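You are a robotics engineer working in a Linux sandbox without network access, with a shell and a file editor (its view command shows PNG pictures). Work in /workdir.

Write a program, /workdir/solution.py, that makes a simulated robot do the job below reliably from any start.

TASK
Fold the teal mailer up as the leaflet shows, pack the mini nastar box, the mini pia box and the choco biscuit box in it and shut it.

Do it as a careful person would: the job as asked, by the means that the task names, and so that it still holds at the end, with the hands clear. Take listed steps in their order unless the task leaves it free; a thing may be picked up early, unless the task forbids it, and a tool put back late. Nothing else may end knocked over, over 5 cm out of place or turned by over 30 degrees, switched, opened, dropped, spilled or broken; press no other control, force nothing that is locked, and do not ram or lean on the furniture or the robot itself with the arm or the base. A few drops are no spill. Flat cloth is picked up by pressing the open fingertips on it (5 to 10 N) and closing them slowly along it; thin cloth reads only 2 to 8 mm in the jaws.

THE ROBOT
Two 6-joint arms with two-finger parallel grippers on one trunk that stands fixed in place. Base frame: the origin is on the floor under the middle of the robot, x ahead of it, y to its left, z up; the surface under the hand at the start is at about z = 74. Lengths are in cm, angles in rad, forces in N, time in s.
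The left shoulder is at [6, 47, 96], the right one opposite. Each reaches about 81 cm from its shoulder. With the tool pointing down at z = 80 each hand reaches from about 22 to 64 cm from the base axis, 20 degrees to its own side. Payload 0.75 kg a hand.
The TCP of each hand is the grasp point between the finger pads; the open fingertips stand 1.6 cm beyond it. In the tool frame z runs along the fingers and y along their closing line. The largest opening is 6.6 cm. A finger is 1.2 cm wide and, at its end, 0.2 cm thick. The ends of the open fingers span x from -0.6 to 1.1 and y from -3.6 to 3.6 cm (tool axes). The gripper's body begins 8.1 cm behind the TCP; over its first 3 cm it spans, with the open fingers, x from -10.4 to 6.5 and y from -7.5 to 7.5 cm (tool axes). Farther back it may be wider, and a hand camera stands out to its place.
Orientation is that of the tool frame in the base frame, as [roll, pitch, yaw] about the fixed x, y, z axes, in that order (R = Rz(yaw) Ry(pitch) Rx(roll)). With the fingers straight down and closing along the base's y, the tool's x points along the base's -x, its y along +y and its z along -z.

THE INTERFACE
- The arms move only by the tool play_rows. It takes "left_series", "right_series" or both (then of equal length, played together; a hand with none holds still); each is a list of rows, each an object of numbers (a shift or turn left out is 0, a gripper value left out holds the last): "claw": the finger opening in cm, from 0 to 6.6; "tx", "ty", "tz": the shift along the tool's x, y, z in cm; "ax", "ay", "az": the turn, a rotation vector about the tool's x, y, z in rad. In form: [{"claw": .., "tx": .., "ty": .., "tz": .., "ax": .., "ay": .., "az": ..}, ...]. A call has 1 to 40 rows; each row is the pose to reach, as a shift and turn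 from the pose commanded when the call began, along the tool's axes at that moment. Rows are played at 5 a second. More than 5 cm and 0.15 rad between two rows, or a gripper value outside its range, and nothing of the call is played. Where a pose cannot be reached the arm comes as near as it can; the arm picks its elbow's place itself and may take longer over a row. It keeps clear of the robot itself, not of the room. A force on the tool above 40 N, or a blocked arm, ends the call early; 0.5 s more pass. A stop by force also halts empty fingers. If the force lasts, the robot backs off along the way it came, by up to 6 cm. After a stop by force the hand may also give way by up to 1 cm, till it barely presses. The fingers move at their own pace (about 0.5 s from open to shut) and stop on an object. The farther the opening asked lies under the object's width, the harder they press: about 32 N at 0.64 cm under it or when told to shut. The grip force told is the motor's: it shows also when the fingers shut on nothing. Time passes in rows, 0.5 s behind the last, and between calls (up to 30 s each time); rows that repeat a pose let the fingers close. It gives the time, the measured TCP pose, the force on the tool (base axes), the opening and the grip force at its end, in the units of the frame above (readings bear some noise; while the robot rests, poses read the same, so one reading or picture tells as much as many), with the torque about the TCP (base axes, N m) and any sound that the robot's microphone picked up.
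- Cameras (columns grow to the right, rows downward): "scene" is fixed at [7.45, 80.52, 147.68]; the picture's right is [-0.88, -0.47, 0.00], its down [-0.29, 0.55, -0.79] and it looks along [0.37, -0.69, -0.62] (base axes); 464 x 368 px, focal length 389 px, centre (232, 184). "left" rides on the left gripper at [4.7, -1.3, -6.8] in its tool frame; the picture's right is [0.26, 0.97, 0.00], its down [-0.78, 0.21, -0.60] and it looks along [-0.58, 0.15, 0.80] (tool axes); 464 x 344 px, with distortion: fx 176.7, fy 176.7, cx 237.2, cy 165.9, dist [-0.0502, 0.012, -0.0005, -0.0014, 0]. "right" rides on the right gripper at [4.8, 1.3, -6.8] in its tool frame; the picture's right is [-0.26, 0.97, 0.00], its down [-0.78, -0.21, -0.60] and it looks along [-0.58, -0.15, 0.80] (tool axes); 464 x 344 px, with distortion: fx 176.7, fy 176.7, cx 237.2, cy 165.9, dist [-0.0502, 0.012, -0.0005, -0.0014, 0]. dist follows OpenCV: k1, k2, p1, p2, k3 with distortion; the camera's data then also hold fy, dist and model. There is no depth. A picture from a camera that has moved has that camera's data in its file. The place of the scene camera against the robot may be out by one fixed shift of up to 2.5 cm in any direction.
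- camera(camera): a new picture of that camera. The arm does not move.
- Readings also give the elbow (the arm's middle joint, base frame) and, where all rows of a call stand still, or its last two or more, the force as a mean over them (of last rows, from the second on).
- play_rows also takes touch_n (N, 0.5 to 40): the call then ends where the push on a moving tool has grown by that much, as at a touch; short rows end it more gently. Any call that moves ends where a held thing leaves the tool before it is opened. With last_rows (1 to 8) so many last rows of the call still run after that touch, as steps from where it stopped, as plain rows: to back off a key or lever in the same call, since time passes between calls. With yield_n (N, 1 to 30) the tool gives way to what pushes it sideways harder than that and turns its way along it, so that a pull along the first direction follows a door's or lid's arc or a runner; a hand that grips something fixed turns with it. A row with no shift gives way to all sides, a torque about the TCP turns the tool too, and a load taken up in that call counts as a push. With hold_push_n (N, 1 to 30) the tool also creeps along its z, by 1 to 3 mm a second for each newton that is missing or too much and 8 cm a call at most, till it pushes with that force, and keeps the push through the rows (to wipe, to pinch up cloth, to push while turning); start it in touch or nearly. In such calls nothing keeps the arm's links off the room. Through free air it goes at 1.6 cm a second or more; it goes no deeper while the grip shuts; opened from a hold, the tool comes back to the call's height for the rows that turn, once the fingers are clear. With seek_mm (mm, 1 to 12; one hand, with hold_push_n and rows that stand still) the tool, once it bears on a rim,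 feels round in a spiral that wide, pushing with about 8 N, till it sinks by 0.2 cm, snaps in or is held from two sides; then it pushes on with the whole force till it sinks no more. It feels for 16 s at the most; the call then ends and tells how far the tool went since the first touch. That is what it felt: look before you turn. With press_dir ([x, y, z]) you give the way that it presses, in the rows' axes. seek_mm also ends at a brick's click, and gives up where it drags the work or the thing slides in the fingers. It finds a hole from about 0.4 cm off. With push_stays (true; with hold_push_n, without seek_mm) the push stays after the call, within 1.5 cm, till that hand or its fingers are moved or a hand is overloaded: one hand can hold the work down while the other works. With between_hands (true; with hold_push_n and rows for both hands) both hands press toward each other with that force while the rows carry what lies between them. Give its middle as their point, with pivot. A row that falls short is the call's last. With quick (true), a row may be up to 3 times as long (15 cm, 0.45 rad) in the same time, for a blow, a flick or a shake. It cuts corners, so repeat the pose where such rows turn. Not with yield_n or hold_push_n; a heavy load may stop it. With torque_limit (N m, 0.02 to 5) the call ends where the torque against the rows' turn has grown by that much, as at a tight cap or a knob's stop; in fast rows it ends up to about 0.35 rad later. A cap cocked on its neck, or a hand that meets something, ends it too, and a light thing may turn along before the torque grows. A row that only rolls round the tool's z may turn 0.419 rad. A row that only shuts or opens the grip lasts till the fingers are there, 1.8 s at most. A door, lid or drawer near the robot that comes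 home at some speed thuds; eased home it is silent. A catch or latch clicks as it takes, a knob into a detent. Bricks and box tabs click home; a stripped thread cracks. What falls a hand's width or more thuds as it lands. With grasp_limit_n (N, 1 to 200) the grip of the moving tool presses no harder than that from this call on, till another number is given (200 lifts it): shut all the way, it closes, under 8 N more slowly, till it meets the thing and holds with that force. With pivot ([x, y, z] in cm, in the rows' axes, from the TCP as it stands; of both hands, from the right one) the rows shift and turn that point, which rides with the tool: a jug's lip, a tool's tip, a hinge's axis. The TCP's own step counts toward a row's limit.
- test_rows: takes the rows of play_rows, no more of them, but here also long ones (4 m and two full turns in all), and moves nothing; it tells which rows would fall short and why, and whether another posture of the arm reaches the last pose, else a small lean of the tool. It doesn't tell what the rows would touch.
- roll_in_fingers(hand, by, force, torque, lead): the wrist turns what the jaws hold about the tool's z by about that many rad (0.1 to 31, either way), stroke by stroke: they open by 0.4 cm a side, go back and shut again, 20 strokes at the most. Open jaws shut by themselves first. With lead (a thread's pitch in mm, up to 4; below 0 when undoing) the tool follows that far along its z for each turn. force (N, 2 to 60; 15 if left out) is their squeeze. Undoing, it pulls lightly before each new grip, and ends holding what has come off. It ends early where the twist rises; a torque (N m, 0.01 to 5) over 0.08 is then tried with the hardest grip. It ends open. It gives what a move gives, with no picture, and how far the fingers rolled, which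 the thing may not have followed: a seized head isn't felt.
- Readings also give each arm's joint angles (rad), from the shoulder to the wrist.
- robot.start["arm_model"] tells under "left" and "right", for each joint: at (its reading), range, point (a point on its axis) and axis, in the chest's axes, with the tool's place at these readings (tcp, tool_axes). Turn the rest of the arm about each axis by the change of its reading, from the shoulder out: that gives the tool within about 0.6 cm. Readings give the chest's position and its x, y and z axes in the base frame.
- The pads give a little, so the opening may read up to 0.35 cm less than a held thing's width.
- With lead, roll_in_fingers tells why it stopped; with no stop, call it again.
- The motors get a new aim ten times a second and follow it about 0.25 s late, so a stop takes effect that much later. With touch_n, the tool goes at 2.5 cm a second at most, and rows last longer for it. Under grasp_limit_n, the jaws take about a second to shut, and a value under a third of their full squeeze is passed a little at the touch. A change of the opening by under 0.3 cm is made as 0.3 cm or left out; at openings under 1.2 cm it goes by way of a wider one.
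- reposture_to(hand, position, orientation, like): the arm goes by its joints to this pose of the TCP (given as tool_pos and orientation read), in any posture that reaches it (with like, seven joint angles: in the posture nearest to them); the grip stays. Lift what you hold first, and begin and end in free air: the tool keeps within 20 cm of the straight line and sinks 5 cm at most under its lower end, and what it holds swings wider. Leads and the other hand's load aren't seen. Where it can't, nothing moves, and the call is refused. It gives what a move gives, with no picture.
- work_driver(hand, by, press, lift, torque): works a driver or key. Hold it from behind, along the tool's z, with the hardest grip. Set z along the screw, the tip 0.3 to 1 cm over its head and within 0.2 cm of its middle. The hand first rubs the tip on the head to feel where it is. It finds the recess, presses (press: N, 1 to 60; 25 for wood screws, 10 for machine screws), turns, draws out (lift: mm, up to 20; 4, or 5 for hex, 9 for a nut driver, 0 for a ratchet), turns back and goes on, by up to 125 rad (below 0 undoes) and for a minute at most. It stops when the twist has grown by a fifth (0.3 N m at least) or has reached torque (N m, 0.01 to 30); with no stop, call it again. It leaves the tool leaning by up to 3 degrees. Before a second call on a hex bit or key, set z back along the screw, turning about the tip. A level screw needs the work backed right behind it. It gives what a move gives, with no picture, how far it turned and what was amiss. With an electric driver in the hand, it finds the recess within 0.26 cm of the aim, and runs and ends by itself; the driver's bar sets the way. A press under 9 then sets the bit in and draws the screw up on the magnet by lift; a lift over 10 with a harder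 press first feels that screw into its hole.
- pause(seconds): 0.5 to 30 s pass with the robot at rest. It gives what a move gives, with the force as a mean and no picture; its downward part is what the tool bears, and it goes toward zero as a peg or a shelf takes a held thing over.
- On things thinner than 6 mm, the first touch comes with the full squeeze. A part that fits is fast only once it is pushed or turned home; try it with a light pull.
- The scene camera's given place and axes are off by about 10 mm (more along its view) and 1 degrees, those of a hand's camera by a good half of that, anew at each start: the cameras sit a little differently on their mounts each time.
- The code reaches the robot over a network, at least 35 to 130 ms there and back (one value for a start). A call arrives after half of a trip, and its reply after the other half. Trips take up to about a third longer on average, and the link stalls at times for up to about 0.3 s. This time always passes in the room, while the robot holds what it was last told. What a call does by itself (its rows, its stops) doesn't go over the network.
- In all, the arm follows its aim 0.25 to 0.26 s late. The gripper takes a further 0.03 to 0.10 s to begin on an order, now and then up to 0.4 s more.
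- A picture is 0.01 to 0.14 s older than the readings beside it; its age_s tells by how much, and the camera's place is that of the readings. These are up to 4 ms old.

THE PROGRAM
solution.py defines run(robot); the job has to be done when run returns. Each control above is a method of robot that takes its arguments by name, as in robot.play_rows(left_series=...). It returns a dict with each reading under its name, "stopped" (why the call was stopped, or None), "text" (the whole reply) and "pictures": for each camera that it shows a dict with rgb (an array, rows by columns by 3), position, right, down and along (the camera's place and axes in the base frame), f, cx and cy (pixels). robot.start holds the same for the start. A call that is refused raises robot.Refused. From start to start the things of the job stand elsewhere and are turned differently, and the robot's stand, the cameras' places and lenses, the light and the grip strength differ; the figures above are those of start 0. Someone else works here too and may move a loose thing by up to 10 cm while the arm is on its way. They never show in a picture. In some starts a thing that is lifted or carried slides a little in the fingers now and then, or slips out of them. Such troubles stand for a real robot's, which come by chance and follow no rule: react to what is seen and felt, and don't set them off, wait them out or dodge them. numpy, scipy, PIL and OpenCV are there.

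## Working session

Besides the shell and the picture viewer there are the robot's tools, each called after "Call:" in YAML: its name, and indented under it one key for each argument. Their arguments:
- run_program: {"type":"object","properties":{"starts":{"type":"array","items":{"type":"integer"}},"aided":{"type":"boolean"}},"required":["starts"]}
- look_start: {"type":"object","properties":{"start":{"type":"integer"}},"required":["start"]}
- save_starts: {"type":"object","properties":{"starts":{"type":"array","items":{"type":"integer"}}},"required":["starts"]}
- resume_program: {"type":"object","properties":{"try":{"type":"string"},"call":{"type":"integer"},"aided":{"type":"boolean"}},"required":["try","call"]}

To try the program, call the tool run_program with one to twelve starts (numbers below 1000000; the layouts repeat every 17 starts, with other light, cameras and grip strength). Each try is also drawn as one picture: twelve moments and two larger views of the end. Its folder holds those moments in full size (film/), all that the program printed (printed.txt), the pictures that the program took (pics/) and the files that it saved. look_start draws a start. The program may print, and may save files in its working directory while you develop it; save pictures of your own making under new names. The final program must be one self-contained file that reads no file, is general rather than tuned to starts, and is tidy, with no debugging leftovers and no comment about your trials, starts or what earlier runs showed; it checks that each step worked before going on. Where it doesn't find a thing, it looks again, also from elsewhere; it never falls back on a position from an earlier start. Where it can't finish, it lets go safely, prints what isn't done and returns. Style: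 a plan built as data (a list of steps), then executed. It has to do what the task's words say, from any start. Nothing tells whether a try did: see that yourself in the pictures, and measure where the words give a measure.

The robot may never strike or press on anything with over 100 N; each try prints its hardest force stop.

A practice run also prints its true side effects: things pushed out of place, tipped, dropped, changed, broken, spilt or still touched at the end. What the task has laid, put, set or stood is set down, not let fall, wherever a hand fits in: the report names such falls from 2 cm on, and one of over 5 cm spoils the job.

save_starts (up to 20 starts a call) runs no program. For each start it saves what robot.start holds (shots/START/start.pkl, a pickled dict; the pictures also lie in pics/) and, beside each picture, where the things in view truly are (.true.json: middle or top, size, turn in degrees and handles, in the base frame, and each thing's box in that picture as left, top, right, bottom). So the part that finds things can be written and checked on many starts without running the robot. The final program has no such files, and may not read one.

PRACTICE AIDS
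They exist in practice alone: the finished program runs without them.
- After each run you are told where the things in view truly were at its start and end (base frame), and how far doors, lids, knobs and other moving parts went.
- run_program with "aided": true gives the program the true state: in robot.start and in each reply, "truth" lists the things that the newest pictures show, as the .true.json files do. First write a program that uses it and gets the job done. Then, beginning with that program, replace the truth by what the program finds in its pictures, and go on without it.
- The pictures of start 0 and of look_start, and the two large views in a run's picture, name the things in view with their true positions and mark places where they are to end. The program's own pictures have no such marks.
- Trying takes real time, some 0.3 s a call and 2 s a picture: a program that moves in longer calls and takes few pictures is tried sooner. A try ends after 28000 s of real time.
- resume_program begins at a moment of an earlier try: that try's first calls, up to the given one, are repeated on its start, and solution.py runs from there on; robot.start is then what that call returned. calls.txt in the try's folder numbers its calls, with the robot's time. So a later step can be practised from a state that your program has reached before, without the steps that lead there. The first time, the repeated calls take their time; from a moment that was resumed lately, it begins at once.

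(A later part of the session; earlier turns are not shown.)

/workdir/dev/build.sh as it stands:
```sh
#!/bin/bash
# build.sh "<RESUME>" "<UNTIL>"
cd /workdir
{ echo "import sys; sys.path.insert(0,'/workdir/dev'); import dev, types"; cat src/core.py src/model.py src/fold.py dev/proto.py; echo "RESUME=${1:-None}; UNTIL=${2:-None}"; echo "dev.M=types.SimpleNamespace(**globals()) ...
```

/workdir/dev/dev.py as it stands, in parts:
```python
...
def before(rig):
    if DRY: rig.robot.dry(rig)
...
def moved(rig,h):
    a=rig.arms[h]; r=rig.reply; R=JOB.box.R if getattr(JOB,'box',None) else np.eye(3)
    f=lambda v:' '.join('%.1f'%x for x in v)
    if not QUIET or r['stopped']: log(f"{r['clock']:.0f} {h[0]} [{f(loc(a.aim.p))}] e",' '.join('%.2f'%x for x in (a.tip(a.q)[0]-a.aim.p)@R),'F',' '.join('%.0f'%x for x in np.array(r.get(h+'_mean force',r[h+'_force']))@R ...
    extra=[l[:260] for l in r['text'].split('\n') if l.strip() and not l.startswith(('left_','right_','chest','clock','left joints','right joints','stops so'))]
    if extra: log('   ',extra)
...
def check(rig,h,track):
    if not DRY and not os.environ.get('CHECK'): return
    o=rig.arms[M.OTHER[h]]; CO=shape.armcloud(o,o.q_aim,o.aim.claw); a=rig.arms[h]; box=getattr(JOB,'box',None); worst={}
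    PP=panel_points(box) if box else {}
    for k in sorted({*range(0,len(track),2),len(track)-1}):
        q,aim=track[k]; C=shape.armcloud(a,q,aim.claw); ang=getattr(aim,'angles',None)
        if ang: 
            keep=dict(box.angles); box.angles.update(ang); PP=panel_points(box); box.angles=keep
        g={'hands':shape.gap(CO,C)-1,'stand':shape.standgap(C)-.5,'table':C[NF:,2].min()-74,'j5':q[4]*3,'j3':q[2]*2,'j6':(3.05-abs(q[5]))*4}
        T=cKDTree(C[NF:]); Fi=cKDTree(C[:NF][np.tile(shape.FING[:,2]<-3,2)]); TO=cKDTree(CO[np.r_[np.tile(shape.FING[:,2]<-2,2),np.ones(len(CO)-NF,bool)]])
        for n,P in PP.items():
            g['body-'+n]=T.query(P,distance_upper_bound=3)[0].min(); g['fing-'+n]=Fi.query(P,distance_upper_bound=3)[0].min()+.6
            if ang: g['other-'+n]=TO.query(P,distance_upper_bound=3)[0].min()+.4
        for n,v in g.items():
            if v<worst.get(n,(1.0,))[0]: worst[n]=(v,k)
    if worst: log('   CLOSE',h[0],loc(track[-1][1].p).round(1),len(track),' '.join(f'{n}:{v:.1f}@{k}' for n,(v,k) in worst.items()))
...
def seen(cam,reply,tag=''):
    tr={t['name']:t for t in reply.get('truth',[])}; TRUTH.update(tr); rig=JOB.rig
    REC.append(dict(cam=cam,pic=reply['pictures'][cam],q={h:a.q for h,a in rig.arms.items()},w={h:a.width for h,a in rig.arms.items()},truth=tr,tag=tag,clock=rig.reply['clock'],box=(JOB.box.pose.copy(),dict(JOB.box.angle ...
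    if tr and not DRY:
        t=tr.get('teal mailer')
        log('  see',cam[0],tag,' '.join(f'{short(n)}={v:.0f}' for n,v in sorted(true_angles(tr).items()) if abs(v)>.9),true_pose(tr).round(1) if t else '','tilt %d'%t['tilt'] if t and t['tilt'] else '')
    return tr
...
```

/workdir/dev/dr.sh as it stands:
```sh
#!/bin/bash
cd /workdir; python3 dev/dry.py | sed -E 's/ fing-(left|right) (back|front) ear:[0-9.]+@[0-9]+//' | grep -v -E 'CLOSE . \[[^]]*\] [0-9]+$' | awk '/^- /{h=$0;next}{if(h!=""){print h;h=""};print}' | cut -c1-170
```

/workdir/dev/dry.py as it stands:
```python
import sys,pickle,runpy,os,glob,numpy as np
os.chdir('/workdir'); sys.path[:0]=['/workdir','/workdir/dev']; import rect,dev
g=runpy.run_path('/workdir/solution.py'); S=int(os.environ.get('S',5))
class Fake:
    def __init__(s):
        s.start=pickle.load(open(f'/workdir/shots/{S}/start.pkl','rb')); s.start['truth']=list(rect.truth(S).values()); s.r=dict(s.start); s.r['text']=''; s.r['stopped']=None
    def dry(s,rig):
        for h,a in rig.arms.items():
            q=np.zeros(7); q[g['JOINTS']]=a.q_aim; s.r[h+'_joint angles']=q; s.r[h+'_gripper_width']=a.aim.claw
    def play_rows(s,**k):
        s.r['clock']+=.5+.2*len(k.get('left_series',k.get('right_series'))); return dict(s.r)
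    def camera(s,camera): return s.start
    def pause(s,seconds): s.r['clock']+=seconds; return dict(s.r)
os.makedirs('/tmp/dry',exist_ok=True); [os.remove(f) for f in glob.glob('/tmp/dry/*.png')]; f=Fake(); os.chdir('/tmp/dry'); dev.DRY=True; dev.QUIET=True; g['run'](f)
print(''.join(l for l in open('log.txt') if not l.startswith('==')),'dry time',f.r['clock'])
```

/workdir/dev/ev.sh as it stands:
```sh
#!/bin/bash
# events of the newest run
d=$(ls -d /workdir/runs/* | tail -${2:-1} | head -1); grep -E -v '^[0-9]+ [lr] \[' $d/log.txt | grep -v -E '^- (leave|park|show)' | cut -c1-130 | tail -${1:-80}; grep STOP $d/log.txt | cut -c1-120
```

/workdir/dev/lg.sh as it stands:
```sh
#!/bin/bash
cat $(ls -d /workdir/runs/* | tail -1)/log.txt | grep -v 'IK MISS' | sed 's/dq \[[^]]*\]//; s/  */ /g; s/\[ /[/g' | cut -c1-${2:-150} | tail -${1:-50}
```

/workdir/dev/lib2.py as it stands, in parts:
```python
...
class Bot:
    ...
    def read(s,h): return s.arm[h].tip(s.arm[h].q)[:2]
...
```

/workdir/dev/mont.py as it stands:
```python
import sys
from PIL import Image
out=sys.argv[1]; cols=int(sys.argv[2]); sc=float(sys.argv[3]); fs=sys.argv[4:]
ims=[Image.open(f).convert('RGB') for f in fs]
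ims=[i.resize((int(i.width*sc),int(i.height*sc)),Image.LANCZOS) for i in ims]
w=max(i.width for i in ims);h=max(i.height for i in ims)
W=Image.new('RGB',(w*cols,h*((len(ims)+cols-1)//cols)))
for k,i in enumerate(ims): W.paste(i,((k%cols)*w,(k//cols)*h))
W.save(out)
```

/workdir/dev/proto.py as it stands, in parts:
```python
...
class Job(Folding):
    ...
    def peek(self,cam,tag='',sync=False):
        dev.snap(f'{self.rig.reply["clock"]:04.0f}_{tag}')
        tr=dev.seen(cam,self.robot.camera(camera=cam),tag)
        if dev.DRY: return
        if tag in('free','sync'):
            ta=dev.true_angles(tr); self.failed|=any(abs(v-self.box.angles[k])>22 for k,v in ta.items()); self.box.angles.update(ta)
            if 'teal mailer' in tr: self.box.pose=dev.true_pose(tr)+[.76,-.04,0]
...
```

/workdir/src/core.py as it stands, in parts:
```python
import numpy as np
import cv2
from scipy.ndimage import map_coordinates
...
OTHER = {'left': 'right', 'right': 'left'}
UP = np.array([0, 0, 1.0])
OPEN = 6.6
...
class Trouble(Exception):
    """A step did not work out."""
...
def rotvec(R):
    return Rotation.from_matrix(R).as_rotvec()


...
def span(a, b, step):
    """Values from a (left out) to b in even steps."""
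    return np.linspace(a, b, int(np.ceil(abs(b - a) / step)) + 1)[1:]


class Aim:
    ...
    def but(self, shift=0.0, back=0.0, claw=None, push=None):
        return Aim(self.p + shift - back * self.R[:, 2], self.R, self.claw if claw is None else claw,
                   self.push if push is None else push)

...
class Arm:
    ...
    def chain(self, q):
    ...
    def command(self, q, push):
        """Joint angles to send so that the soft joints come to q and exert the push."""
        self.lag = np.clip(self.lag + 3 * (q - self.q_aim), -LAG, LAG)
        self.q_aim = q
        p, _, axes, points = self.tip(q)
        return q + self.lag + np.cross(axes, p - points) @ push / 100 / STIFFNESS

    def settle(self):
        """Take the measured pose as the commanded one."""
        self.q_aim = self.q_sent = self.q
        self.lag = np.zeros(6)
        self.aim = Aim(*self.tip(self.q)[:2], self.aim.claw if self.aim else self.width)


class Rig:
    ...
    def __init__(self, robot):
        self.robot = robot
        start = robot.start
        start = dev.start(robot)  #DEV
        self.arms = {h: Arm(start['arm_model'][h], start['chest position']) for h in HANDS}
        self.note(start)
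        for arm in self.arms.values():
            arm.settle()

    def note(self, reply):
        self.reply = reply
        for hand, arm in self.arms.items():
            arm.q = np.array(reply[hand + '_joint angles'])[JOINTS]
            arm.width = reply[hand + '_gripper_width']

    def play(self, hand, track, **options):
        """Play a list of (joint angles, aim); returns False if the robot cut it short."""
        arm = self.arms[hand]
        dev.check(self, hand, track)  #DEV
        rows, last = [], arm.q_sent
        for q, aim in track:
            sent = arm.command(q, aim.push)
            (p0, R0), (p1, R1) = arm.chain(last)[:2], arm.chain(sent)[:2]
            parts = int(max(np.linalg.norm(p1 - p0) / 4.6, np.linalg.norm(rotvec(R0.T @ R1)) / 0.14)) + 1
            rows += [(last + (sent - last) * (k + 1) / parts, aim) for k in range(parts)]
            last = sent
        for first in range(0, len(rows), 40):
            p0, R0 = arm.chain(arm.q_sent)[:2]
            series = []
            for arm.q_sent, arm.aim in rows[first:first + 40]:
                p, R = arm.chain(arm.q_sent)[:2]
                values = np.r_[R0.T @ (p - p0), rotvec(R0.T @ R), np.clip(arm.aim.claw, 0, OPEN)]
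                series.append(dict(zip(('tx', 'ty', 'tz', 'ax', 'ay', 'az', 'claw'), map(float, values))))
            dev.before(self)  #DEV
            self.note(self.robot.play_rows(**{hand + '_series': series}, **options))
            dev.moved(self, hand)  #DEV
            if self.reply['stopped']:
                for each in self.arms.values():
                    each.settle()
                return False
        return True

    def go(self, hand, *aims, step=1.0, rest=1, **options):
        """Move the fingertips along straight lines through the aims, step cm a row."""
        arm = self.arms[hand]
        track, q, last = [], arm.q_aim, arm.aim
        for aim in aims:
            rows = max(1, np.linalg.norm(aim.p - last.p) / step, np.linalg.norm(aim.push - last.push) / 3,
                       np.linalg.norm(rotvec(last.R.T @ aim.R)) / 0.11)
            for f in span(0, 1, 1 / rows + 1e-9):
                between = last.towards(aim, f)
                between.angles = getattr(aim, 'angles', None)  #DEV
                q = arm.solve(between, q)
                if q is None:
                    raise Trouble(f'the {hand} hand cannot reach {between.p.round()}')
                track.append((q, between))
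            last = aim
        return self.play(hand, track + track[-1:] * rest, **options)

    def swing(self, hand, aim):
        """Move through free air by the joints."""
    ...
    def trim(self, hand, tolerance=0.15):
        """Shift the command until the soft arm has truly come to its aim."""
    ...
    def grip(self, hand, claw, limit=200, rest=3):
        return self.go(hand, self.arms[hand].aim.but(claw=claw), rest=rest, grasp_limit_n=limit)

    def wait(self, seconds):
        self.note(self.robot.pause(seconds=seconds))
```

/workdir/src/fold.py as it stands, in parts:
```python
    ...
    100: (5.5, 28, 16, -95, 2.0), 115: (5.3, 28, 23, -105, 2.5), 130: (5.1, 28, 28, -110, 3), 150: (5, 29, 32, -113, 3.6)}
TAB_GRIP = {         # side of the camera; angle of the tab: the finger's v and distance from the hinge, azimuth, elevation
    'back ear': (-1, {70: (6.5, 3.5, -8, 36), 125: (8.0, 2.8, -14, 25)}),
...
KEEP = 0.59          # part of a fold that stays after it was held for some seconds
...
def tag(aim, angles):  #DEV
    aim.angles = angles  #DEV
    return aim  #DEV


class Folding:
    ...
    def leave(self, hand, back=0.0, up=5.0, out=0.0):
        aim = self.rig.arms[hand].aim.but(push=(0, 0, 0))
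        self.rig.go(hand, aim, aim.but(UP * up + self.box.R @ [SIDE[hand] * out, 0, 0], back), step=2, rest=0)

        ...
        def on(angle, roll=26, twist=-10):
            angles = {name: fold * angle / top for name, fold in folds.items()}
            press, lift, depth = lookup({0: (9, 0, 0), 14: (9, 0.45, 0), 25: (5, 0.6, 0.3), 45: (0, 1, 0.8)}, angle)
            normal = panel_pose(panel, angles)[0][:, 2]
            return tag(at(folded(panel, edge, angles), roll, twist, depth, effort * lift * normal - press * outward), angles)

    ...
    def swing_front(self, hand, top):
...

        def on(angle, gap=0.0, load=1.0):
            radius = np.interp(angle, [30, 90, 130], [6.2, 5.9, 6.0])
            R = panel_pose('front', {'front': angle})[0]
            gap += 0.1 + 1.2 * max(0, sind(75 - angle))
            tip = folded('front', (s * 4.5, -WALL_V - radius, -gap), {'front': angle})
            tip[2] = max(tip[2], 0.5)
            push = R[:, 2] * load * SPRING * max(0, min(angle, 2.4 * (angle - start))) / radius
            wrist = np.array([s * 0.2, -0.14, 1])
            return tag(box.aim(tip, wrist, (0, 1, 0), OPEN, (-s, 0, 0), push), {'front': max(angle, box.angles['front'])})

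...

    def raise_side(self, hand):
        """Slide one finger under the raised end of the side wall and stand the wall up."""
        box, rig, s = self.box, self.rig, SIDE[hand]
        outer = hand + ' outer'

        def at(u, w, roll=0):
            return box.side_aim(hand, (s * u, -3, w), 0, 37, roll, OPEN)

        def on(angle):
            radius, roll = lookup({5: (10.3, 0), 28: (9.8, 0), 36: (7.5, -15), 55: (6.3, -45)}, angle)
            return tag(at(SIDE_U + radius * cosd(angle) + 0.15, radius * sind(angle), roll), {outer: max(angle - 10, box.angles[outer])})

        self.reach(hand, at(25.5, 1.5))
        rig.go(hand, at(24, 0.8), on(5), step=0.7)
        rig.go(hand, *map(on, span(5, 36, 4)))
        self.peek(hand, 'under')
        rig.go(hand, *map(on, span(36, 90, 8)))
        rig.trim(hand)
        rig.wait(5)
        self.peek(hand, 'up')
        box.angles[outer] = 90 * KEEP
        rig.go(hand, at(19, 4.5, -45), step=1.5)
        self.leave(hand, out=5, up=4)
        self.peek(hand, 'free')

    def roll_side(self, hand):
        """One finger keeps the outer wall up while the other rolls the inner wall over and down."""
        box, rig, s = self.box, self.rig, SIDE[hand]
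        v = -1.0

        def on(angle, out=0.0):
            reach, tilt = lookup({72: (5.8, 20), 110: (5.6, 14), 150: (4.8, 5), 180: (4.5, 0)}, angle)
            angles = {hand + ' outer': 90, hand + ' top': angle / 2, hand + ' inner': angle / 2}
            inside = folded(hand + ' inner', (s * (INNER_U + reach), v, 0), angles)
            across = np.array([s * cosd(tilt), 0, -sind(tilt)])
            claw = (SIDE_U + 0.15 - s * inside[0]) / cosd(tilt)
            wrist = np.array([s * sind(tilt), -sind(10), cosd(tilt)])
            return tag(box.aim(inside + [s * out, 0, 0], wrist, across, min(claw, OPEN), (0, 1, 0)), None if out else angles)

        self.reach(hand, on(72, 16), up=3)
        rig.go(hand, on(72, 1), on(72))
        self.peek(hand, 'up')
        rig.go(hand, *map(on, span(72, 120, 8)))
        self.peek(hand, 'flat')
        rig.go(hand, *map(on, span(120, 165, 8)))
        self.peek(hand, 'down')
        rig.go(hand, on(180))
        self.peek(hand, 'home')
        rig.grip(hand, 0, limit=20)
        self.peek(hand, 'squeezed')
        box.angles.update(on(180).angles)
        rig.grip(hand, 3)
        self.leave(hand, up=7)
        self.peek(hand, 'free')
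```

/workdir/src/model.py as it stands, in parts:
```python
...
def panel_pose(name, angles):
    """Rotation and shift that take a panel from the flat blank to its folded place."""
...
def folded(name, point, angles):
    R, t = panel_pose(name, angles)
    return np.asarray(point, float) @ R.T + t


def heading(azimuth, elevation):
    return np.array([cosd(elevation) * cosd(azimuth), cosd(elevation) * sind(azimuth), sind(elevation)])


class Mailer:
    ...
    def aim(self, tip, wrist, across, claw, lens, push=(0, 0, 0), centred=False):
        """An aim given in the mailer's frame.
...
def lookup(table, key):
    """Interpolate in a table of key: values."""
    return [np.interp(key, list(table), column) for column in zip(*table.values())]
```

```bash
cd /workdir && grep -A8 'crease_tab right back' runs/028_start5/log.txt | cut -c1-120; python3 dev/mont.py m.png 2 1.0 $(ls runs/028_start5/pics/*right.png | head -2)
```

```text
- crease_tab right back ear 158
277 r [17.5 6.3 6.7] e -0.24 0.02 -0.12 F -1 6 -6 w 0.83 
279 r [11.8 7.1 1.5] e 0.25 0.37 -0.01 F 5 -5 6 w 0.81 
283 r [6.1 4.7 3.4] e 1.44 1.23 -0.42 F 11 -6 5 w 1.39 
  see r down back=78 front=89 lbe=-5 lfe=-12 rbe=117 rfe=-12 [ 37.1  -0.1 -85.6] 
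292 r [9.9 3.9 2.2] e -0.04 -0.10 -0.22 F -1 -1 -5 w 4.1 
294 r [15.6 3.1 7.2] e -0.24 -0.05 -0.11 F -3 6 -6 w 4.1 
  see r free back=79 front=89 lbe=-5 lfe=-12 rbe=68 rfe=-12 [ 37.1  -0.1 -85.6] 
- crease_tab right front ear 158
```

View /workdir/m.png

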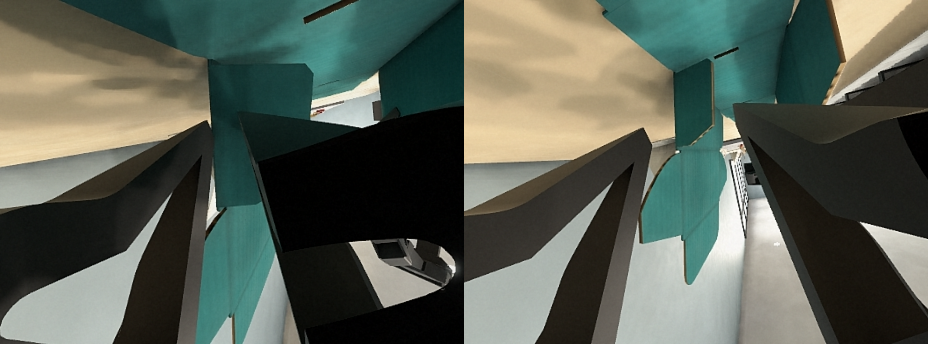

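```bash
cd /workdir && python3 - <<'E'
s=open('src/fold.py').read()
i=s.index("        def on(angle, gap=0.0, load=1.0):\n            v, reach, az"); j=s.index("    def raise_side")
s=s[:i]+'''        def on(angle, reach, slack=0.8, force=0.0, gap=0.0):
            v, azimuth, elevation = lookup(grips, angle)
            angles = {**box.angles, panel: angle}
            tip = folded(panel, (hinge + s * reach, v, -gap), angles)
            claw = (folded(parent, (0, v, 0), angles) - tip) @ behind + slack
            push = force * panel_pose(panel, {**angles, panel: min(angle, 100)})[0][:, 2]
            return tag(box.aim(tip, heading(azimuth, elevation) * [s, 1, 1], behind, max(claw, 0), UP * lens, push), {panel: max(angle, box.angles[panel])})

        start = min(box.angles[panel], 70)
        first = on(start - 5, 3.3, 2.2, gap=1.0)
        self.rig.swing(hand, first.but(UP, back=7))
        rig.go(hand, tag(first, None), step=1.5)
        rig.go(hand, *[on(a, 3.5, force=np.clip((a - start) / 6, 0, 4)) for a in span(start, 90, 9)],
               on(110, 3.5, force=4), on(134, 4.4, force=3), on(140, 4.0))
        self.peek(hand, 'in')
        rig.trim(hand, 0.3)
        rig.go(hand, on(top, 3.3, 0), rest=3)
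        rig.wait(5)
        self.peek(hand, 'down')
        box.angles[panel] = top * KEEP
        rig.go(hand, *[on(a, 3.3) for a in span(top, top * KEEP - 20, 12)])
        self.leave(hand, back=7, up=1)
        self.peek(hand, 'free')

'''+s[j:]
i=s.index("TAB_GRIP = {"); j=s.index("KEEP =")
s=s[:i]+'''TAB_GRIP = {         # side of the camera; angle of the tab: the finger's v, azimuth, elevation
    'back ear': (-1, {70: (6.5, -8, 36), 125: (7.6, -12, 25)}),
    'front ear': (1, {0: (-8.0, 0, 55)}),
    'wing': (1, {0: (17.2, 0, 12)})}
'''+s[j:]
open('src/fold.py','w').write(s)
E
sed -i "s/g\['other-'+n\]=TO.query(P,distance_upper_bound=3)\[0\].min()+.4/g['other-'+n]=TO.query(P,distance_upper_bound=3)[0].min()+(.4 if n!='front' else 1)/" dev/dev.py
dev/build.sh "('027_start5','right ears')" "'left ears'" && dev/dr.sh | grep -v -E '\] [0-9]+$'
```

```text
- pinch_front left
   CLOSE l [-3.5 -5.2  5.1] 4 fing-front:0.9@0
   CLOSE l [-3.5 -5.2  5.1] 7 fing-front:0.9@0
- crease_tab right back ear 158
   CLOSE r [5.9 4.1 3. ] 18 j6:0.9@16 body-right outer:0.7@16 body-right top:0.9@14 body-right inner:1.0@14 table:0.9@16
   CLOSE r [5.6 4.4 2.9] 4 table:0.8@0 j6:1.0@0 fing-back:0.8@0 body-right wing:0.8@0 body-right outer:0.7@0 body-right top:0.9@0
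   CLOSE r [9.8 3.9 2. ] 9 table:0.8@0 j6:0.9@2 body-right wing:0.7@0 body-right outer:0.7@0 body-right top:0.8@2 body-right inner:0.8@2
- crease_tab right front ear 158
   CLOSE r [ 5.5 -4.5  3.3] 4 fing-front:1.0@0
- let_go left
   CLOSE l [-3.5 -5.2  5.1] 7 fing-front:0.9@0
- pinch_front right
   CLOSE r [ 3.5 -5.2  5.1] 4 fing-front:0.9@0
   CLOSE r [ 3.5 -5.2  5.1] 7 fing-front:0.9@0
- crease_tab left back ear 158
   CLOSE l [-5.9  4.1  3. ] 18 body-left outer:0.8@16 body-left top:0.9@14 table:0.9@16
   CLOSE l [-5.6  4.4  2.9] 4 table:0.8@0 fing-back:0.8@0 body-left wing:0.8@0 body-left outer:0.6@0
   CLOSE l [-9.8  3.9  2. ] 9 table:0.8@0 body-left wing:0.7@0 body-left outer:0.7@0 body-left top:0.8@2 body-left inner:0.9@2
- crease_tab left front ear 158
   CLOSE l [-5.5 -4.5  3.3] 4 fing-front:1.0@0
- show
 dry time 105.19999999999997
```

```bash
cd /workdir && sed -i 's/125: (7.6, -12, 25)/125: (7.95, -14, 25)/' src/fold.py; dev/build.sh "('027_start5','right ears')" "None"; echo ok
```

```text
ok
```

Call:
resume_program:
  try: "027_start5"
  call: 113
  aided: true

```text
start 5: the program ran to its end; ended at 458 s after 96 calls; force stops 0; side effects: post box front is still touched; post box left inner is still touched; picture: runs/029_start5/film.png
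truly, at the start (base frame, cm): teal mailer middle [34.9, 5.8, 74.1], turned -82.0 degrees; mini nastar box middle [22.4, 25.3, 74.8], turned 104.0 degrees; teal mailer inside top [35.2, 5.9, 74.3], turned -82.0 degrees; mini pia box middle [34.4, -26.7, 74.8], turned 109.0 degrees; choco biscuit box middle [61.8, -10.9, 74.8], turned -160.0 degrees; teal mailer left back ear middle [41.6, 17.5, 74.1], turned to 0.0 degrees (shut 90.0, open 0.0); teal mailer left outer wall middle [33.1, 18.2, 74.1], turned to -0.0 degrees (shut 90.0, open 0.0); teal mailer left wall top middle [32.5, 22.1, 74.1], turned to 0.0 degrees (shut 90.0, open 0.0); teal mailer back wall middle [43.3, 7.0, 74.1], turned to -0.0 degrees (shut 90.0, open 0.0); teal mailer left inner wall middle [32.0, 26.0, 74.1], turned to 0.0 degrees (shut 90.0, open 0.0); teal mailer left lid wing middle [50.0, 18.4, 74.1], turned to 0.0 degrees (shut 90.0, open 0.0); teal mailer left front ear middle [25.0, 15.1, 74.1], turned to -0.0 degrees (shut 90.0, open 0.0); teal mailer right wall top middle [37.2, -10.5, 74.1], turned to 0.0 degrees (shut 90.0, open 0.0); teal mailer right inner wall middle [37.8, -14.4, 74.1], turned to 0.0 degrees (shut 90.0, open 0.0); teal mailer right outer wall middle [36.6, -6.6, 74.1], turned to -0.0 degrees (shut 90.0, open 0.0); teal mailer right front ear middle [28.1, -5.9, 74.1], turned to -0.0 degrees (shut 90.0, open 0.0)
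truly, at the end (base frame, cm): teal mailer middle [36.9, -0.6, 74.2], turned -88.0 degrees; mini nastar box middle [22.4, 25.3, 74.8], turned 104.0 degrees; teal mailer inside top [37.3, -0.6, 74.3], turned -88.0 degrees; mini pia box middle [28.9, -42.5, 74.8], turned 90.0 degrees; choco biscuit box middle [53.1, -35.9, 74.8], turned -160.0 degrees; teal mailer left inner wall middle [36.5, 9.4, 82.1], turned to 62.2 degrees (shut 90.0, open 0.0); teal mailer right front ear middle [34.4, -9.1, 77.7], turned to 94.4 degrees (shut 90.0, open 0.0); teal mailer front wall middle [31.9, -0.8, 77.8], turned to 88.8 degrees (shut 90.0, open 0.0); teal mailer left wall top middle [36.4, 12.7, 80.3], turned to 41.4 degrees (shut 90.0, open 0.0); teal mailer left back ear middle [40.1, 8.1, 78.1], turned to 87.4 degrees (shut 90.0, open 0.0); teal mailer left outer wall middle [36.4, 10.5, 77.1], turned to 51.9 degrees (shut 90.0, open 0.0); teal mailer left lid wing middle [44.0, 10.0, 85.8], turned to 0.0 degrees (shut 90.0, open 0.0); teal mailer right back ear middle [40.8, -8.7, 78.0], turned to 97.7 degrees (shut 90.0, open 0.0); teal mailer right outer wall middle [37.4, -13.1, 74.2], turned to 0.2 degrees (shut 90.0, open 0.0); teal mailer back wall middle [42.6, -0.4, 77.7], turned to 77.5 degrees (shut 90.0, open 0.0); teal mailer lid middle [44.4, -0.3, 85.9], turned to -0.1 degrees (shut 90.0, open 0.0)
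truly, parts that move: teal mailer left back ear turns from 90 (shut) to 0 (open) degrees: 0 at the start, -5.4 to 166.7 on the way, 87.4 at the end; teal mailer left outer wall turns from 90 (shut) to 0 (open) degrees: -0 at the start, -0 to 90.4 on the way, 51.9 at the end; teal mailer left wall top turns from 90 (shut) to 0 (open) degrees: 0 at the start, 0 to 76.7 on the way, 41.4 at the end; teal mailer back wall turns from 90 (shut) to 0 (open) degrees: -0 at the start, -0 to 88.2 on the way, 77.5 at the end; teal mailer left inner wall turns from 90 (shut) to 0 (open) degrees: 0 at the start, 0 to 111.6 on the way, 62.2 at the end; teal mailer left lid wing turns from 90 (shut) to 0 (open) degrees: 0 at the start, 0 to 0 on the way, 0 at the end; teal mailer left front ear turns from 90 (shut) to 0 (open) degrees: -0 at the start, -12.4 to 159.4 on the way, 94 at the end; teal mailer right wall top turns from 90 (shut) to 0 (open) degrees: 0 at the start, 0 to 0 on the way, -0 at the end
```

```bash
cd /workdir && dev/ev.sh
```

```text
== right ears at 267.4
- pinch_front left
- peek left sync
  see l sync back=83 front=89 lbe=-5 lfe=-12 rbe=-3 [ 36.7  -0.6 -88.8] 
- crease_tab right back ear 158
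  see r in back=82 front=89 lbe=-5 lfe=-12 rbe=137 rfe=-12 [ 36.7  -0.5 -88.7] 
  see r down back=88 front=89 lbe=-5 lfe=-12 rbe=166 rfe=-12 [ 36.7  -0.5 -88.7] 
  see r free back=81 front=89 lbe=-5 lfe=-12 rbe=98 rfe=-12 [ 36.7  -0.5 -88.7] 
- crease_tab right front ear 158
  see r in back=81 front=89 lbe=-5 lfe=-12 rbe=98 rfe=144 [ 36.7  -0.5 -88.5] 
  see r down back=81 front=89 lbe=-5 lfe=-12 rbe=98 rfe=160 [ 36.7  -0.5 -88.3] 
  see r free back=81 front=89 lbe=-5 lfe=-12 rbe=98 rfe=94 [ 36.7  -0.5 -88.3] 
- let_go left
== left ears at 324.1
- pinch_front right
- crease_tab left back ear 158
  see l in back=74 front=88 lbe=138 lfe=-12 rbe=98 rfe=94 [ 36.7  -0.5 -88.2] 
  see l down back=83 front=88 lbe=167 lfe=-12 rbe=98 rfe=94 [ 36.7  -0.5 -88.1] 
  see l free back=78 front=88 lbe=97 lfe=-12 rbe=98 rfe=94 [ 36.7  -0.5 -88.2] 
- crease_tab left front ear 158
  see l in back=78 front=88 lbe=97 lfe=138 rbe=98 rfe=94 [ 36.7  -0.5 -88.2] 
  see l down back=78 front=88 lbe=97 lfe=159 rbe=98 rfe=94 [ 36.7  -0.5 -88.6] 
  see l free back=78 front=88 lbe=97 lfe=94 rbe=98 rfe=94 [ 36.7  -0.5 -88.6] 
  see s sync back=78 front=88 lbe=97 lfe=94 rbe=98 rfe=94 [ 36.7  -0.5 -88.6] 
== pry left at 385.4
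- pry left left inner (-23.92, -2) (-1, 0) (0, -1) 1 {'left top': 14, 'left inner': 46} 2.2
  see l pried back=78 front=89 lbe=97 lfe=94 li=37 lo=6 lt=16 rbe=98 rfe=94 [ 36.8  -0.7 -89.1] 
  see l free back=78 front=89 lfe=94 li=18 lt=5 rbe=98 rfe=94 [ 36.8  -0.6 -89. ] 
== raise left at 409.2
- raise_side left
  see l under back=78 front=88 lbe=97 lfe=94 li=19 lo=32 lt=6 rbe=98 rfe=94 [ 36.8  -0.6 -88.8] 
  see l up back=78 front=88 lbe=97 lfe=94 li=18 lo=90 lt=4 rbe=98 rfe=94 [ 37.   -0.8 -90. ] 
  see l free back=78 front=88 lfe=94 li=18 lt=4 rbe=98 rfe=94 [ 37.   -0.8 -90. ] 
== roll left at 436.8
- roll_side left
  see l up back=78 front=88 lbe=97 li=42 lo=90 lt=32 rbe=98 rfe=94 [ 37.   -0.8 -90. ] 
  see l flat back=78 front=88 lbe=97 li=47 lo=89 lt=73 rbe=98 rfe=94 [ 37.   -0.8 -90. ] 
    ['stopped in row 7 (left hand): the held thing left the tool; the commanded pose is now the measured one']
  see l down back=77 front=88 lbe=92 li=90 lo=90 lt=77 rbe=98 rfe=94 [ 37.1  -0.8 -89.2] 
    ['stopped in row 2 (left hand): the held thing left the tool; the commanded pose is now the measured one']
  see l home back=78 front=89 lbe=90 li=111 lo=90 lt=68 rbe=98 rfe=94 [ 37.   -0.7 -88.7] 
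  see l squeezed back=78 front=88 lbe=90 li=112 lo=90 lt=68 rbe=98 rfe=94 [ 37.   -0.7 -88.7] 
  see l free back=78 front=89 lbe=87 li=62 lo=52 lt=41 rbe=98 rfe=94 [ 36.9  -0.6 -87.8] 
  see s sync back=78 front=89 lbe=87 li=62 lo=52 lt=41 rbe=98 rfe=94 [ 36.9  -0.6 -87.8] 
== end at 457.9
451 l [-7.9 -1.0 3.0] e -0.05 0.46 0.09 F 1 1 1 w 2.03 STOP stopped in row 7 (left hand): the held thing left the tool; 
453 l [-8.5 -1.0 2.9] e 0.09 0.27 0.27 F 0 0 0 w 1.3 STOP stopped in row 2 (left hand): the held thing left the tool; th
```

```bash
cd /workdir && sed -n '/== roll left/,$p' runs/029_start5/log.txt | grep -v see | cut -c1-120; python3 dev/mont.py m.png 2 1.15 $(ls runs/029_start5/pics/*left.png | tail -5 | head -4); tail -24 runs/029_start5/calls.txt | tr '\n' ';'
```

```text
== roll left at 436.8
- roll_side left
442 l [-22.0 -1.0 11.8] e -0.03 -0.03 0.15 F -0 -1 -4 w 6.61 
443 l [-22.0 -1.0 8.8] e -0.06 -0.04 -0.10 F 1 1 4 w 6.61 
447 l [-6.0 -1.0 8.8] e -0.45 0.28 -0.17 F -8 -4 1 w 6.59 
449 l [-6.2 -1.0 4.6] e -0.10 0.25 0.03 F -6 -3 3 w 5.62 
451 l [-7.9 -1.0 3.0] e -0.05 0.46 0.09 F 1 1 1 w 2.03 STOP stopped in row 7 (left hand): the held thing left the tool; 
    ['stopped in row 7 (left hand): the held thing left the tool; the commanded pose is now the measured one']
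453 l [-8.5 -1.0 2.9] e 0.09 0.27 0.27 F 0 0 0 w 1.3 STOP stopped in row 2 (left hand): the held thing left the tool; th
    ['stopped in row 2 (left hand): the held thing left the tool; the commanded pose is now the measured one']
455 l [-8.4 -0.7 3.2] e -0.14 0.04 -0.01 F -2 -2 1 w 0.85 
456 l [-8.4 -0.7 3.2] e -0.20 0.01 -0.01 F -2 -1 0 w 3.04 
458 l [-8.4 -0.7 10.2] e -0.14 -0.22 -0.49 F 1 -1 -4 w 3.04 
- show
== end at 457.9
186 425.3 s play_rows;187 426.3 s play_rows;188 427.3 s play_rows;189 432.9 s pause;190 433.0 s camera;191 435.2 s play_rows;192 436.8 s play_rows;193 436.9 s camera;194 441.6 s play_rows;195 442.8 s play_rows;196 446.8 s play_rows;197 446.9 s camera;198 448.9 s play_rows;199 449.0 s camera;200 451.3 s play_rows;201 451.4 s camera;202 453.0 s play_rows;203 453.1 s camera;204 454.6 s play_rows;205 454.6 s camera;206 456.3 s play_rows;207 457.9 s play_rows;208 458.0 s camera;209 458.1 s camera;
```

View /workdir/m.png

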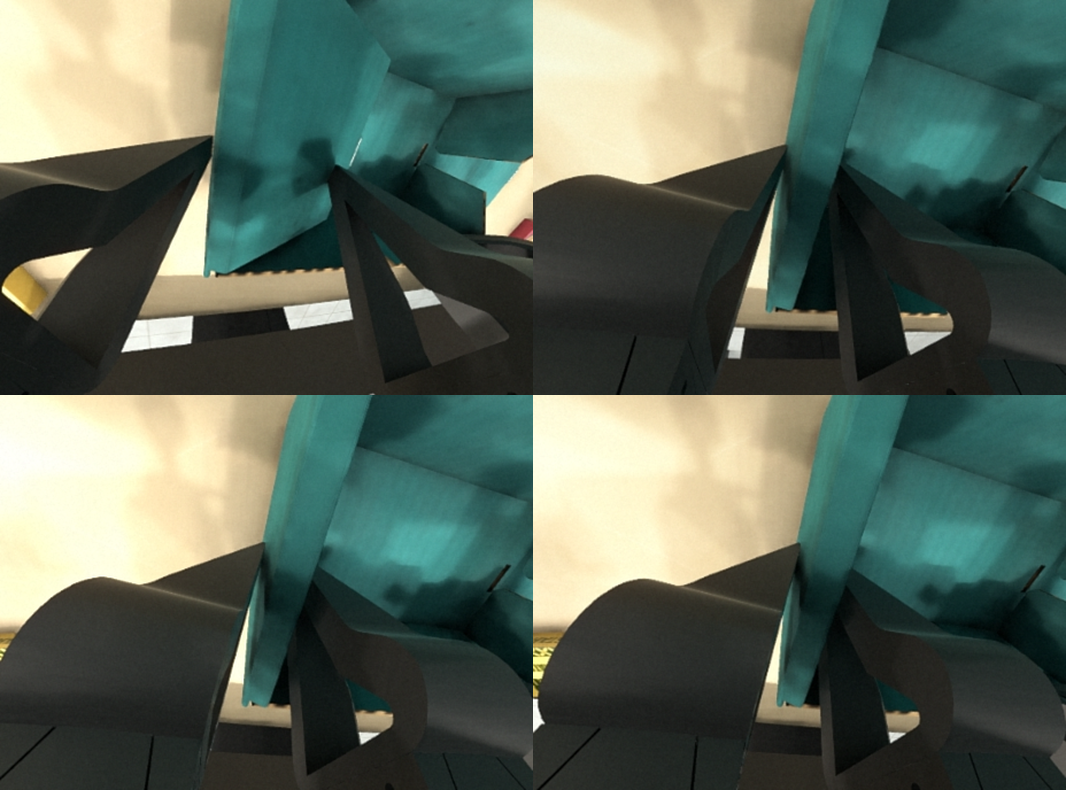

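```bash
cd /workdir && python3 - <<'E'
s=open('src/core.py').read()
i=s.index("    def play(self"); j=s.index("    def go(self")
s=s[:i]+'''    def play(self, hand, track, **options):
        """Play a list of (joint angles, aim). Returns False if a load was lost on the way."""
        arm, other = self.arms[hand], self.arms[OTHER[hand]]
        dev.check(self, hand, track)  #DEV
        rows = [(q, arm.command(q, aim.push), aim) for q, aim in track]
        while rows:
            series, used = [], []
            p0, R0 = arm.chain(arm.q_sent)[:2]
            for index, (q, sent, aim) in enumerate(rows):
                (p1, R1), (p2, R2) = arm.chain(arm.q_sent)[:2], arm.chain(sent)[:2]
                parts = int(max(np.linalg.norm(p2 - p1) / 4.4, np.linalg.norm(rotvec(R1.T @ R2)) / 0.135)) + 1
                if len(series) + parts > 40:
                    break
                for k in range(1, parts + 1):
                    p, R = arm.chain(arm.q_sent + (sent - arm.q_sent) * k / parts)[:2]
                    values = np.r_[R0.T @ (p - p0), rotvec(R0.T @ R), np.clip(aim.claw, 0, OPEN)]
                    series.append(dict(zip(('tx', 'ty', 'tz', 'ax', 'ay', 'az', 'claw'), map(float, values))))
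                    used.append(index + 1)
                arm.q_sent, arm.aim = sent, aim
            dev.before(self)  #DEV
            self.note(self.robot.play_rows(**{hand + '_series': series}, **options))
            dev.moved(self, hand)  #DEV
            stop = self.reply['stopped']
            if stop:
                if 'held thing left' not in stop or self.loaded:
                    arm.settle()
                    other.settle()
                    if 'held thing left' in stop:
                        return False
                    raise Trouble(f'the {hand} hand was stopped')
                arm.q_sent, other.q_sent = arm.q, other.q
                self.play(OTHER[hand], [(other.q_aim, other.aim)])
                row = re.search(r'row (\\d+)', stop)
                used = used[:int(row[1])] if row else used
                rows = rows[used[-1]:] or rows[-1:]
            else:
                rows = rows[used[-1]:]
        return True

'''+s[j:]
s=s.replace("import numpy as np\n","import re\n\nimport numpy as np\n",1)
s=s.replace("        self.robot = robot\n        start = robot.start","        self.robot = robot\n        self.loaded = False\n        start = robot.start")
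open('src/core.py','w').write(s)
s=open('src/fold.py').read()
s=s.replace('''        rig.grip(hand, 0, limit=20)
        self.peek(hand, 'squeezed')
''','''        rig.grip(hand, 0, limit=10)
        self.peek(hand, 'squeezed')
        for f in (8, 16, 24, 30):
            rig.go(hand, rig.arms[hand].aim.but(push=-f * UP), rest=2)
            self.peek(hand, 'pressed')
        rig.go(hand, rig.arms[hand].aim.but(push=(0, 0, 0)))
''')
open('src/fold.py','w').write(s)
E
dev/build.sh "('029_start5','roll left')" "None" && dev/dr.sh | tail -3
```

```text
   CLOSE l [-8.5 -1.   2.9] 11 body-left inner:0.1@0
- show
 dry time 26.8
```

Call:
resume_program:
  try: "029_start5"
  call: 193
  aided: true

```text
start 5: the program ran to its end; ended at 471 s after 27 calls; force stops 0; side effects: post box front is still touched; picture: runs/030_start5/film.png
truly, at the start (base frame, cm): teal mailer middle [34.9, 5.8, 74.1], turned -82.0 degrees; mini nastar box middle [22.4, 25.3, 74.8], turned 104.0 degrees; teal mailer inside top [35.2, 5.9, 74.3], turned -82.0 degrees; mini pia box middle [34.4, -26.7, 74.8], turned 109.0 degrees; choco biscuit box middle [61.8, -10.9, 74.8], turned -160.0 degrees; teal mailer left back ear middle [41.6, 17.5, 74.1], turned to 0.0 degrees (shut 90.0, open 0.0); teal mailer left outer wall middle [33.1, 18.2, 74.1], turned to -0.0 degrees (shut 90.0, open 0.0); teal mailer left wall top middle [32.5, 22.1, 74.1], turned to 0.0 degrees (shut 90.0, open 0.0); teal mailer back wall middle [43.3, 7.0, 74.1], turned to -0.0 degrees (shut 90.0, open 0.0); teal mailer left inner wall middle [32.0, 26.0, 74.1], turned to 0.0 degrees (shut 90.0, open 0.0); teal mailer left lid wing middle [50.0, 18.4, 74.1], turned to 0.0 degrees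 (shut 90.0, open 0.0); teal mailer left front ear middle [25.0, 15.1, 74.1], turned to -0.0 degrees (shut 90.0, open 0.0); teal mailer right wall top middle [37.2, -10.5, 74.1], turned to 0.0 degrees (shut 90.0, open 0.0); teal mailer right inner wall middle [37.8, -14.4, 74.1], turned to 0.0 degrees (shut 90.0, open 0.0); teal mailer right outer wall middle [36.6, -6.6, 74.1], turned to -0.0 degrees (shut 90.0, open 0.0); teal mailer right front ear middle [28.1, -5.9, 74.1], turned to -0.0 degrees (shut 90.0, open 0.0)
truly, at the end (base frame, cm): teal mailer middle [37.0, -0.7, 74.2], turned -89.0 degrees; mini nastar box middle [22.4, 25.3, 74.8], turned 104.0 degrees; teal mailer inside top [37.4, -0.7, 74.3], turned -89.0 degrees; mini pia box middle [28.9, -42.5, 74.8], turned 90.0 degrees; choco biscuit box middle [53.1, -35.9, 74.8], turned -160.0 degrees; teal mailer left inner wall middle [36.7, 9.4, 81.8], turned to 66.7 degrees (shut 90.0, open 0.0); teal mailer right front ear middle [34.3, -9.1, 77.7], turned to 94.4 degrees (shut 90.0, open 0.0); teal mailer front wall middle [31.9, -0.8, 77.8], turned to 88.4 degrees (shut 90.0, open 0.0); teal mailer left wall top middle [36.6, 12.7, 80.2], turned to 40.6 degrees (shut 90.0, open 0.0); teal mailer left outer wall middle [36.7, 10.4, 77.0], turned to 51.5 degrees (shut 90.0, open 0.0); teal mailer left back ear middle [40.3, 8.0, 78.0], turned to 87.6 degrees (shut 90.0, open 0.0); teal mailer right back ear middle [40.7, -8.8, 78.0], turned to 97.7 degrees (shut 90.0, open 0.0); teal mailer left lid wing middle [44.1, 9.9, 85.8], turned to 0.0 degrees (shut 90.0, open 0.0); teal mailer right outer wall middle [37.3, -13.2, 74.2], turned to 0.2 degrees (shut 90.0, open 0.0); teal mailer back wall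 middle [42.6, -0.5, 77.7], turned to 77.7 degrees (shut 90.0, open 0.0); teal mailer lid middle [44.4, -0.5, 85.9], turned to -0.1 degrees (shut 90.0, open 0.0)
truly, parts that move: teal mailer left back ear turns from 90 (shut) to 0 (open) degrees: 0 at the start, -5.4 to 166.7 on the way, 87.6 at the end; teal mailer left outer wall turns from 90 (shut) to 0 (open) degrees: -0 at the start, -0 to 90.4 on the way, 51.5 at the end; teal mailer left wall top turns from 90 (shut) to 0 (open) degrees: 0 at the start, 0 to 75.1 on the way, 40.6 at the end; teal mailer back wall turns from 90 (shut) to 0 (open) degrees: -0 at the start, -0 to 88.2 on the way, 77.7 at the end; teal mailer left inner wall turns from 90 (shut) to 0 (open) degrees: 0 at the start, 0 to 112.7 on the way, 66.7 at the end; teal mailer left lid wing turns from 90 (shut) to 0 (open) degrees: 0 at the start, 0 to 0 on the way, 0 at the end; teal mailer left front ear turns from 90 (shut) to 0 (open) degrees: -0 at the start, -12.4 to 159.4 on the way, 89.4 at the end; teal mailer right wall top turns from 90 (shut) to 0 (open) degrees: 0 at the start, 0 to 0 on the way, -0 at the end
```

```bash
cd /workdir && dev/lg.sh 50 130 | sed -E 's/(back|front|lbe|lfe|rbe|rfe)=[0-9]+ //g' | grep -v "^ \['stopped"
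```

```text
== roll left at 436.9
- roll_side left
442 l [-22.0 -1.0 11.8] e -0.08 -0.05 0.09 F -0 0 -4 w 6.61 
443 l [-22.0 -1.0 8.8] e -0.07 0.05 -0.06 F 1 1 4 w 6.61 
447 l [-6.0 -1.0 8.8] e -0.34 0.29 -0.09 F -9 -4 1 w 6.59 
 see l up li=41 lo=90 lt=32 [37. -0.8 -90. ] 
449 l [-6.2 -1.0 4.6] e -0.18 0.31 0.08 F -7 -4 3 w 5.62 
 see l flat li=48 lo=89 lt=72 [37. -0.8 -90. ] 
452 l [-7.9 -1.0 3.0] e -0.01 0.24 0.00 F -6 -4 2 w 2.16 
 see l down li=90 lo=90 lt=75 [37. -0.8 -90. ] 
454 l [-8.5 -1.0 2.9] e 0.06 0.19 0.10 F 2 0 0 w 1.3 STOP stopped in row 2 (left hand): the held thing left the tool; the commande
455 r [3.3 -5.1 5.1] e 0.24 0.32 -0.10 F -0 3 21 w 0.2 
457 l [-8.5 -1.0 2.9] e 0.08 0.18 0.21 F -1 -0 4 w 1.03 
 see l home li=112 lo=90 lt=67 [37. -0.7 -88.8] 
458 l [-8.5 -1.0 2.9] e -0.00 0.21 0.20 F -2 -1 7 w 0.86 
 see l squeezed li=113 lo=90 lt=67 [37. -0.7 -88.8] 
460 l [-8.5 -1.0 2.9] e -0.03 0.21 0.15 F -6 -3 12 w 0.86 
 see l pressed li=113 lo=90 lt=67 [37. -0.7 -88.8] 
462 l [-8.5 -1.0 2.9] e -0.08 0.17 0.10 F 1 2 19 w 0.86 
 see l pressed li=112 lo=90 lt=68 [37. -0.7 -88.8] 
463 l [-8.5 -1.0 2.9] e -0.02 0.18 -0.16 F 2 2 22 w 0.88 
 see l pressed li=110 lo=90 lt=70 [37. -0.7 -88.8] 
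465 l [-8.5 -1.0 2.9] e -0.05 0.11 -0.61 F 6 5 22 w 0.88 
 see l pressed li=109 lo=90 lt=71 [37. -0.7 -88.8] 
468 l [-8.5 -1.0 2.9] e -0.07 0.01 -0.70 F 1 -0 0 w 0.86 
469 l [-8.5 -1.0 2.9] e -0.12 -0.04 -0.69 F 3 2 -3 w 2.99 
471 l [-8.5 -1.0 9.9] e -0.05 -0.31 -0.46 F -2 -1 -4 w 2.97 
 see l free li=67 lo=52 lt=41 [37. -0.7 -88.7] 
- show
 see s sync li=67 lo=52 lt=41 [37. -0.7 -88.7] 
== end at 471.1
```

```bash
cd /workdir && python3 - <<'E'
s=open('src/fold.py').read()
i=s.index("        rig.go(hand, on(180))"); j=s.index("        box.angles.update(on(180)")
s=s[:i]+'''        aim = on(180)
        for claw, drop in ((1.85, 0.4), (1.55, 0.8), (1.25, 1.2)):
            rig.go(hand, aim.but(-drop * UP + box.R @ [-s * (claw - aim.claw) / 2, 0, 0], claw=claw, push=-4 * UP))
            self.peek(hand, 'step')
        rig.go(hand, aim.but(-1.2 * UP, claw=0, push=-4 * UP), aim.but(-1.9 * UP, claw=0, push=-10 * UP), step=0.1, grasp_limit_n=7)
        self.peek(hand, 'squeezed')
        rig.go(hand, aim.but(-1.9 * UP, claw=0, push=-20 * UP), rest=5, grasp_limit_n=16)
        self.peek(hand, 'squeezed')
        rig.go(hand, rig.arms[hand].aim.but(push=(0, 0, 0)))
'''+s[j:]
s=s.replace("150: (4.8, 5), 180: (4.5, 0)","150: (4.4, 5), 180: (4.5, 0)")
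open('src/fold.py','w').write(s)
E
sed -i "s/f'{short(n)}={v:.0f}'/f'{short(n)}={v:.{DEC}f}'/; s/^M=None;/DEC=0; M=None;/" dev/dev.py
dev/build.sh "('029_start5','roll left')" "None"; echo "dev.DEC=1" >> solution.py; dev/dr.sh | tail -3
```

```text
   CLOSE l [-8.5 -1.   8. ] 5 fing-front:0.8@0
- show
 dry time 25.900000000000002
```

Call:
resume_program:
  try: "029_start5"
  call: 193
  aided: true

```text
start 5: the program ran to its end; ended at 467 s after 23 calls; force stops 0; side effects: post box front is still touched; post box left roll is still touched; post box left inner is still touched; picture: runs/031_start5/film.png
truly, at the start (base frame, cm): teal mailer middle [34.9, 5.8, 74.1], turned -82.0 degrees; mini nastar box middle [22.4, 25.3, 74.8], turned 104.0 degrees; teal mailer inside top [35.2, 5.9, 74.3], turned -82.0 degrees; mini pia box middle [34.4, -26.7, 74.8], turned 109.0 degrees; choco biscuit box middle [61.8, -10.9, 74.8], turned -160.0 degrees; teal mailer left back ear middle [41.6, 17.5, 74.1], turned to 0.0 degrees (shut 90.0, open 0.0); teal mailer left outer wall middle [33.1, 18.2, 74.1], turned to -0.0 degrees (shut 90.0, open 0.0); teal mailer left wall top middle [32.5, 22.1, 74.1], turned to 0.0 degrees (shut 90.0, open 0.0); teal mailer back wall middle [43.3, 7.0, 74.1], turned to -0.0 degrees (shut 90.0, open 0.0); teal mailer left inner wall middle [32.0, 26.0, 74.1], turned to 0.0 degrees (shut 90.0, open 0.0); teal mailer left lid wing middle [50.0, 18.4, 74.1], turned to 0.0 degrees (shut 90.0, open 0.0); teal mailer left front ear middle [25.0, 15.1, 74.1], turned to -0.0 degrees (shut 90.0, open 0.0); teal mailer right wall top middle [37.2, -10.5, 74.1], turned to 0.0 degrees (shut 90.0, open 0.0);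 teal mailer right inner wall middle [37.8, -14.4, 74.1], turned to 0.0 degrees (shut 90.0, open 0.0); teal mailer right outer wall middle [36.6, -6.6, 74.1], turned to -0.0 degrees (shut 90.0, open 0.0); teal mailer right front ear middle [28.1, -5.9, 74.1], turned to -0.0 degrees (shut 90.0, open 0.0)
truly, at the end (base frame, cm): teal mailer middle [36.9, -0.7, 74.2], turned -89.0 degrees; mini nastar box middle [22.4, 25.3, 74.8], turned 104.0 degrees; teal mailer inside top [37.3, -0.7, 74.3], turned -89.0 degrees; mini pia box middle [28.9, -42.5, 74.8], turned 90.0 degrees; choco biscuit box middle [53.1, -35.9, 74.8], turned -160.0 degrees; teal mailer left wall top middle [36.8, 9.5, 81.6], turned to 42.9 degrees (shut 90.0, open 0.0); teal mailer left inner wall middle [36.8, 5.8, 81.4], turned to 67.3 degrees (shut 90.0, open 0.0); teal mailer right front ear middle [34.2, -9.1, 77.7], turned to 94.4 degrees (shut 90.0, open 0.0); teal mailer front wall middle [31.9, -0.8, 77.8], turned to 87.9 degrees (shut 90.0, open 0.0); teal mailer left outer wall middle [36.8, 8.9, 77.7], turned to 77.4 degrees (shut 90.0, open 0.0); teal mailer left back ear middle [40.4, 8.0, 78.0], turned to 86.8 degrees (shut 90.0, open 0.0); teal mailer left lid wing middle [44.3, 9.8, 85.8], turned to 0.0 degrees (shut 90.0, open 0.0); teal mailer right back ear middle [40.6, -8.8, 78.0], turned to 97.7 degrees (shut 90.0, open 0.0); teal mailer right outer wall middle [37.1, -13.2, 74.2], turned to 0.2 degrees (shut 90.0, open 0.0); teal mailer back wall middle [42.6, -0.6, 77.7], turned to 77.5 degrees (shut 90.0, open 0.0); teal mailer lid middle [44.4, -0.6, 85.9], turned to -0.1 degrees (shut 90.0, open 0.0)
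truly, parts that move: teal mailer left back ear turns from 90 (shut) to 0 (open) degrees: 0 at the start, 0 to 97.1 on the way, 86.8 at the end; teal mailer left outer wall turns from 90 (shut) to 0 (open) degrees: -0 at the start, -0 to 90.4 on the way, 77.4 at the end; teal mailer left wall top turns from 90 (shut) to 0 (open) degrees: 0 at the start, 0 to 74.9 on the way, 42.9 at the end; teal mailer back wall turns from 90 (shut) to 0 (open) degrees: -0 at the start, -0 to 77.5 on the way, 77.5 at the end; teal mailer left inner wall turns from 90 (shut) to 0 (open) degrees: 0 at the start, 0 to 111.8 on the way, 67.3 at the end; teal mailer left lid wing turns from 90 (shut) to 0 (open) degrees: 0 at the start, 0 to 0 on the way, 0 at the end; teal mailer left front ear turns from 90 (shut) to 0 (open) degrees: -0 at the start, -0 to 94 on the way, 94 at the end; teal mailer right wall top turns from 90 (shut) to 0 (open) degrees: 0 at the start, 0 to 0 on the way, -0 at the end
```

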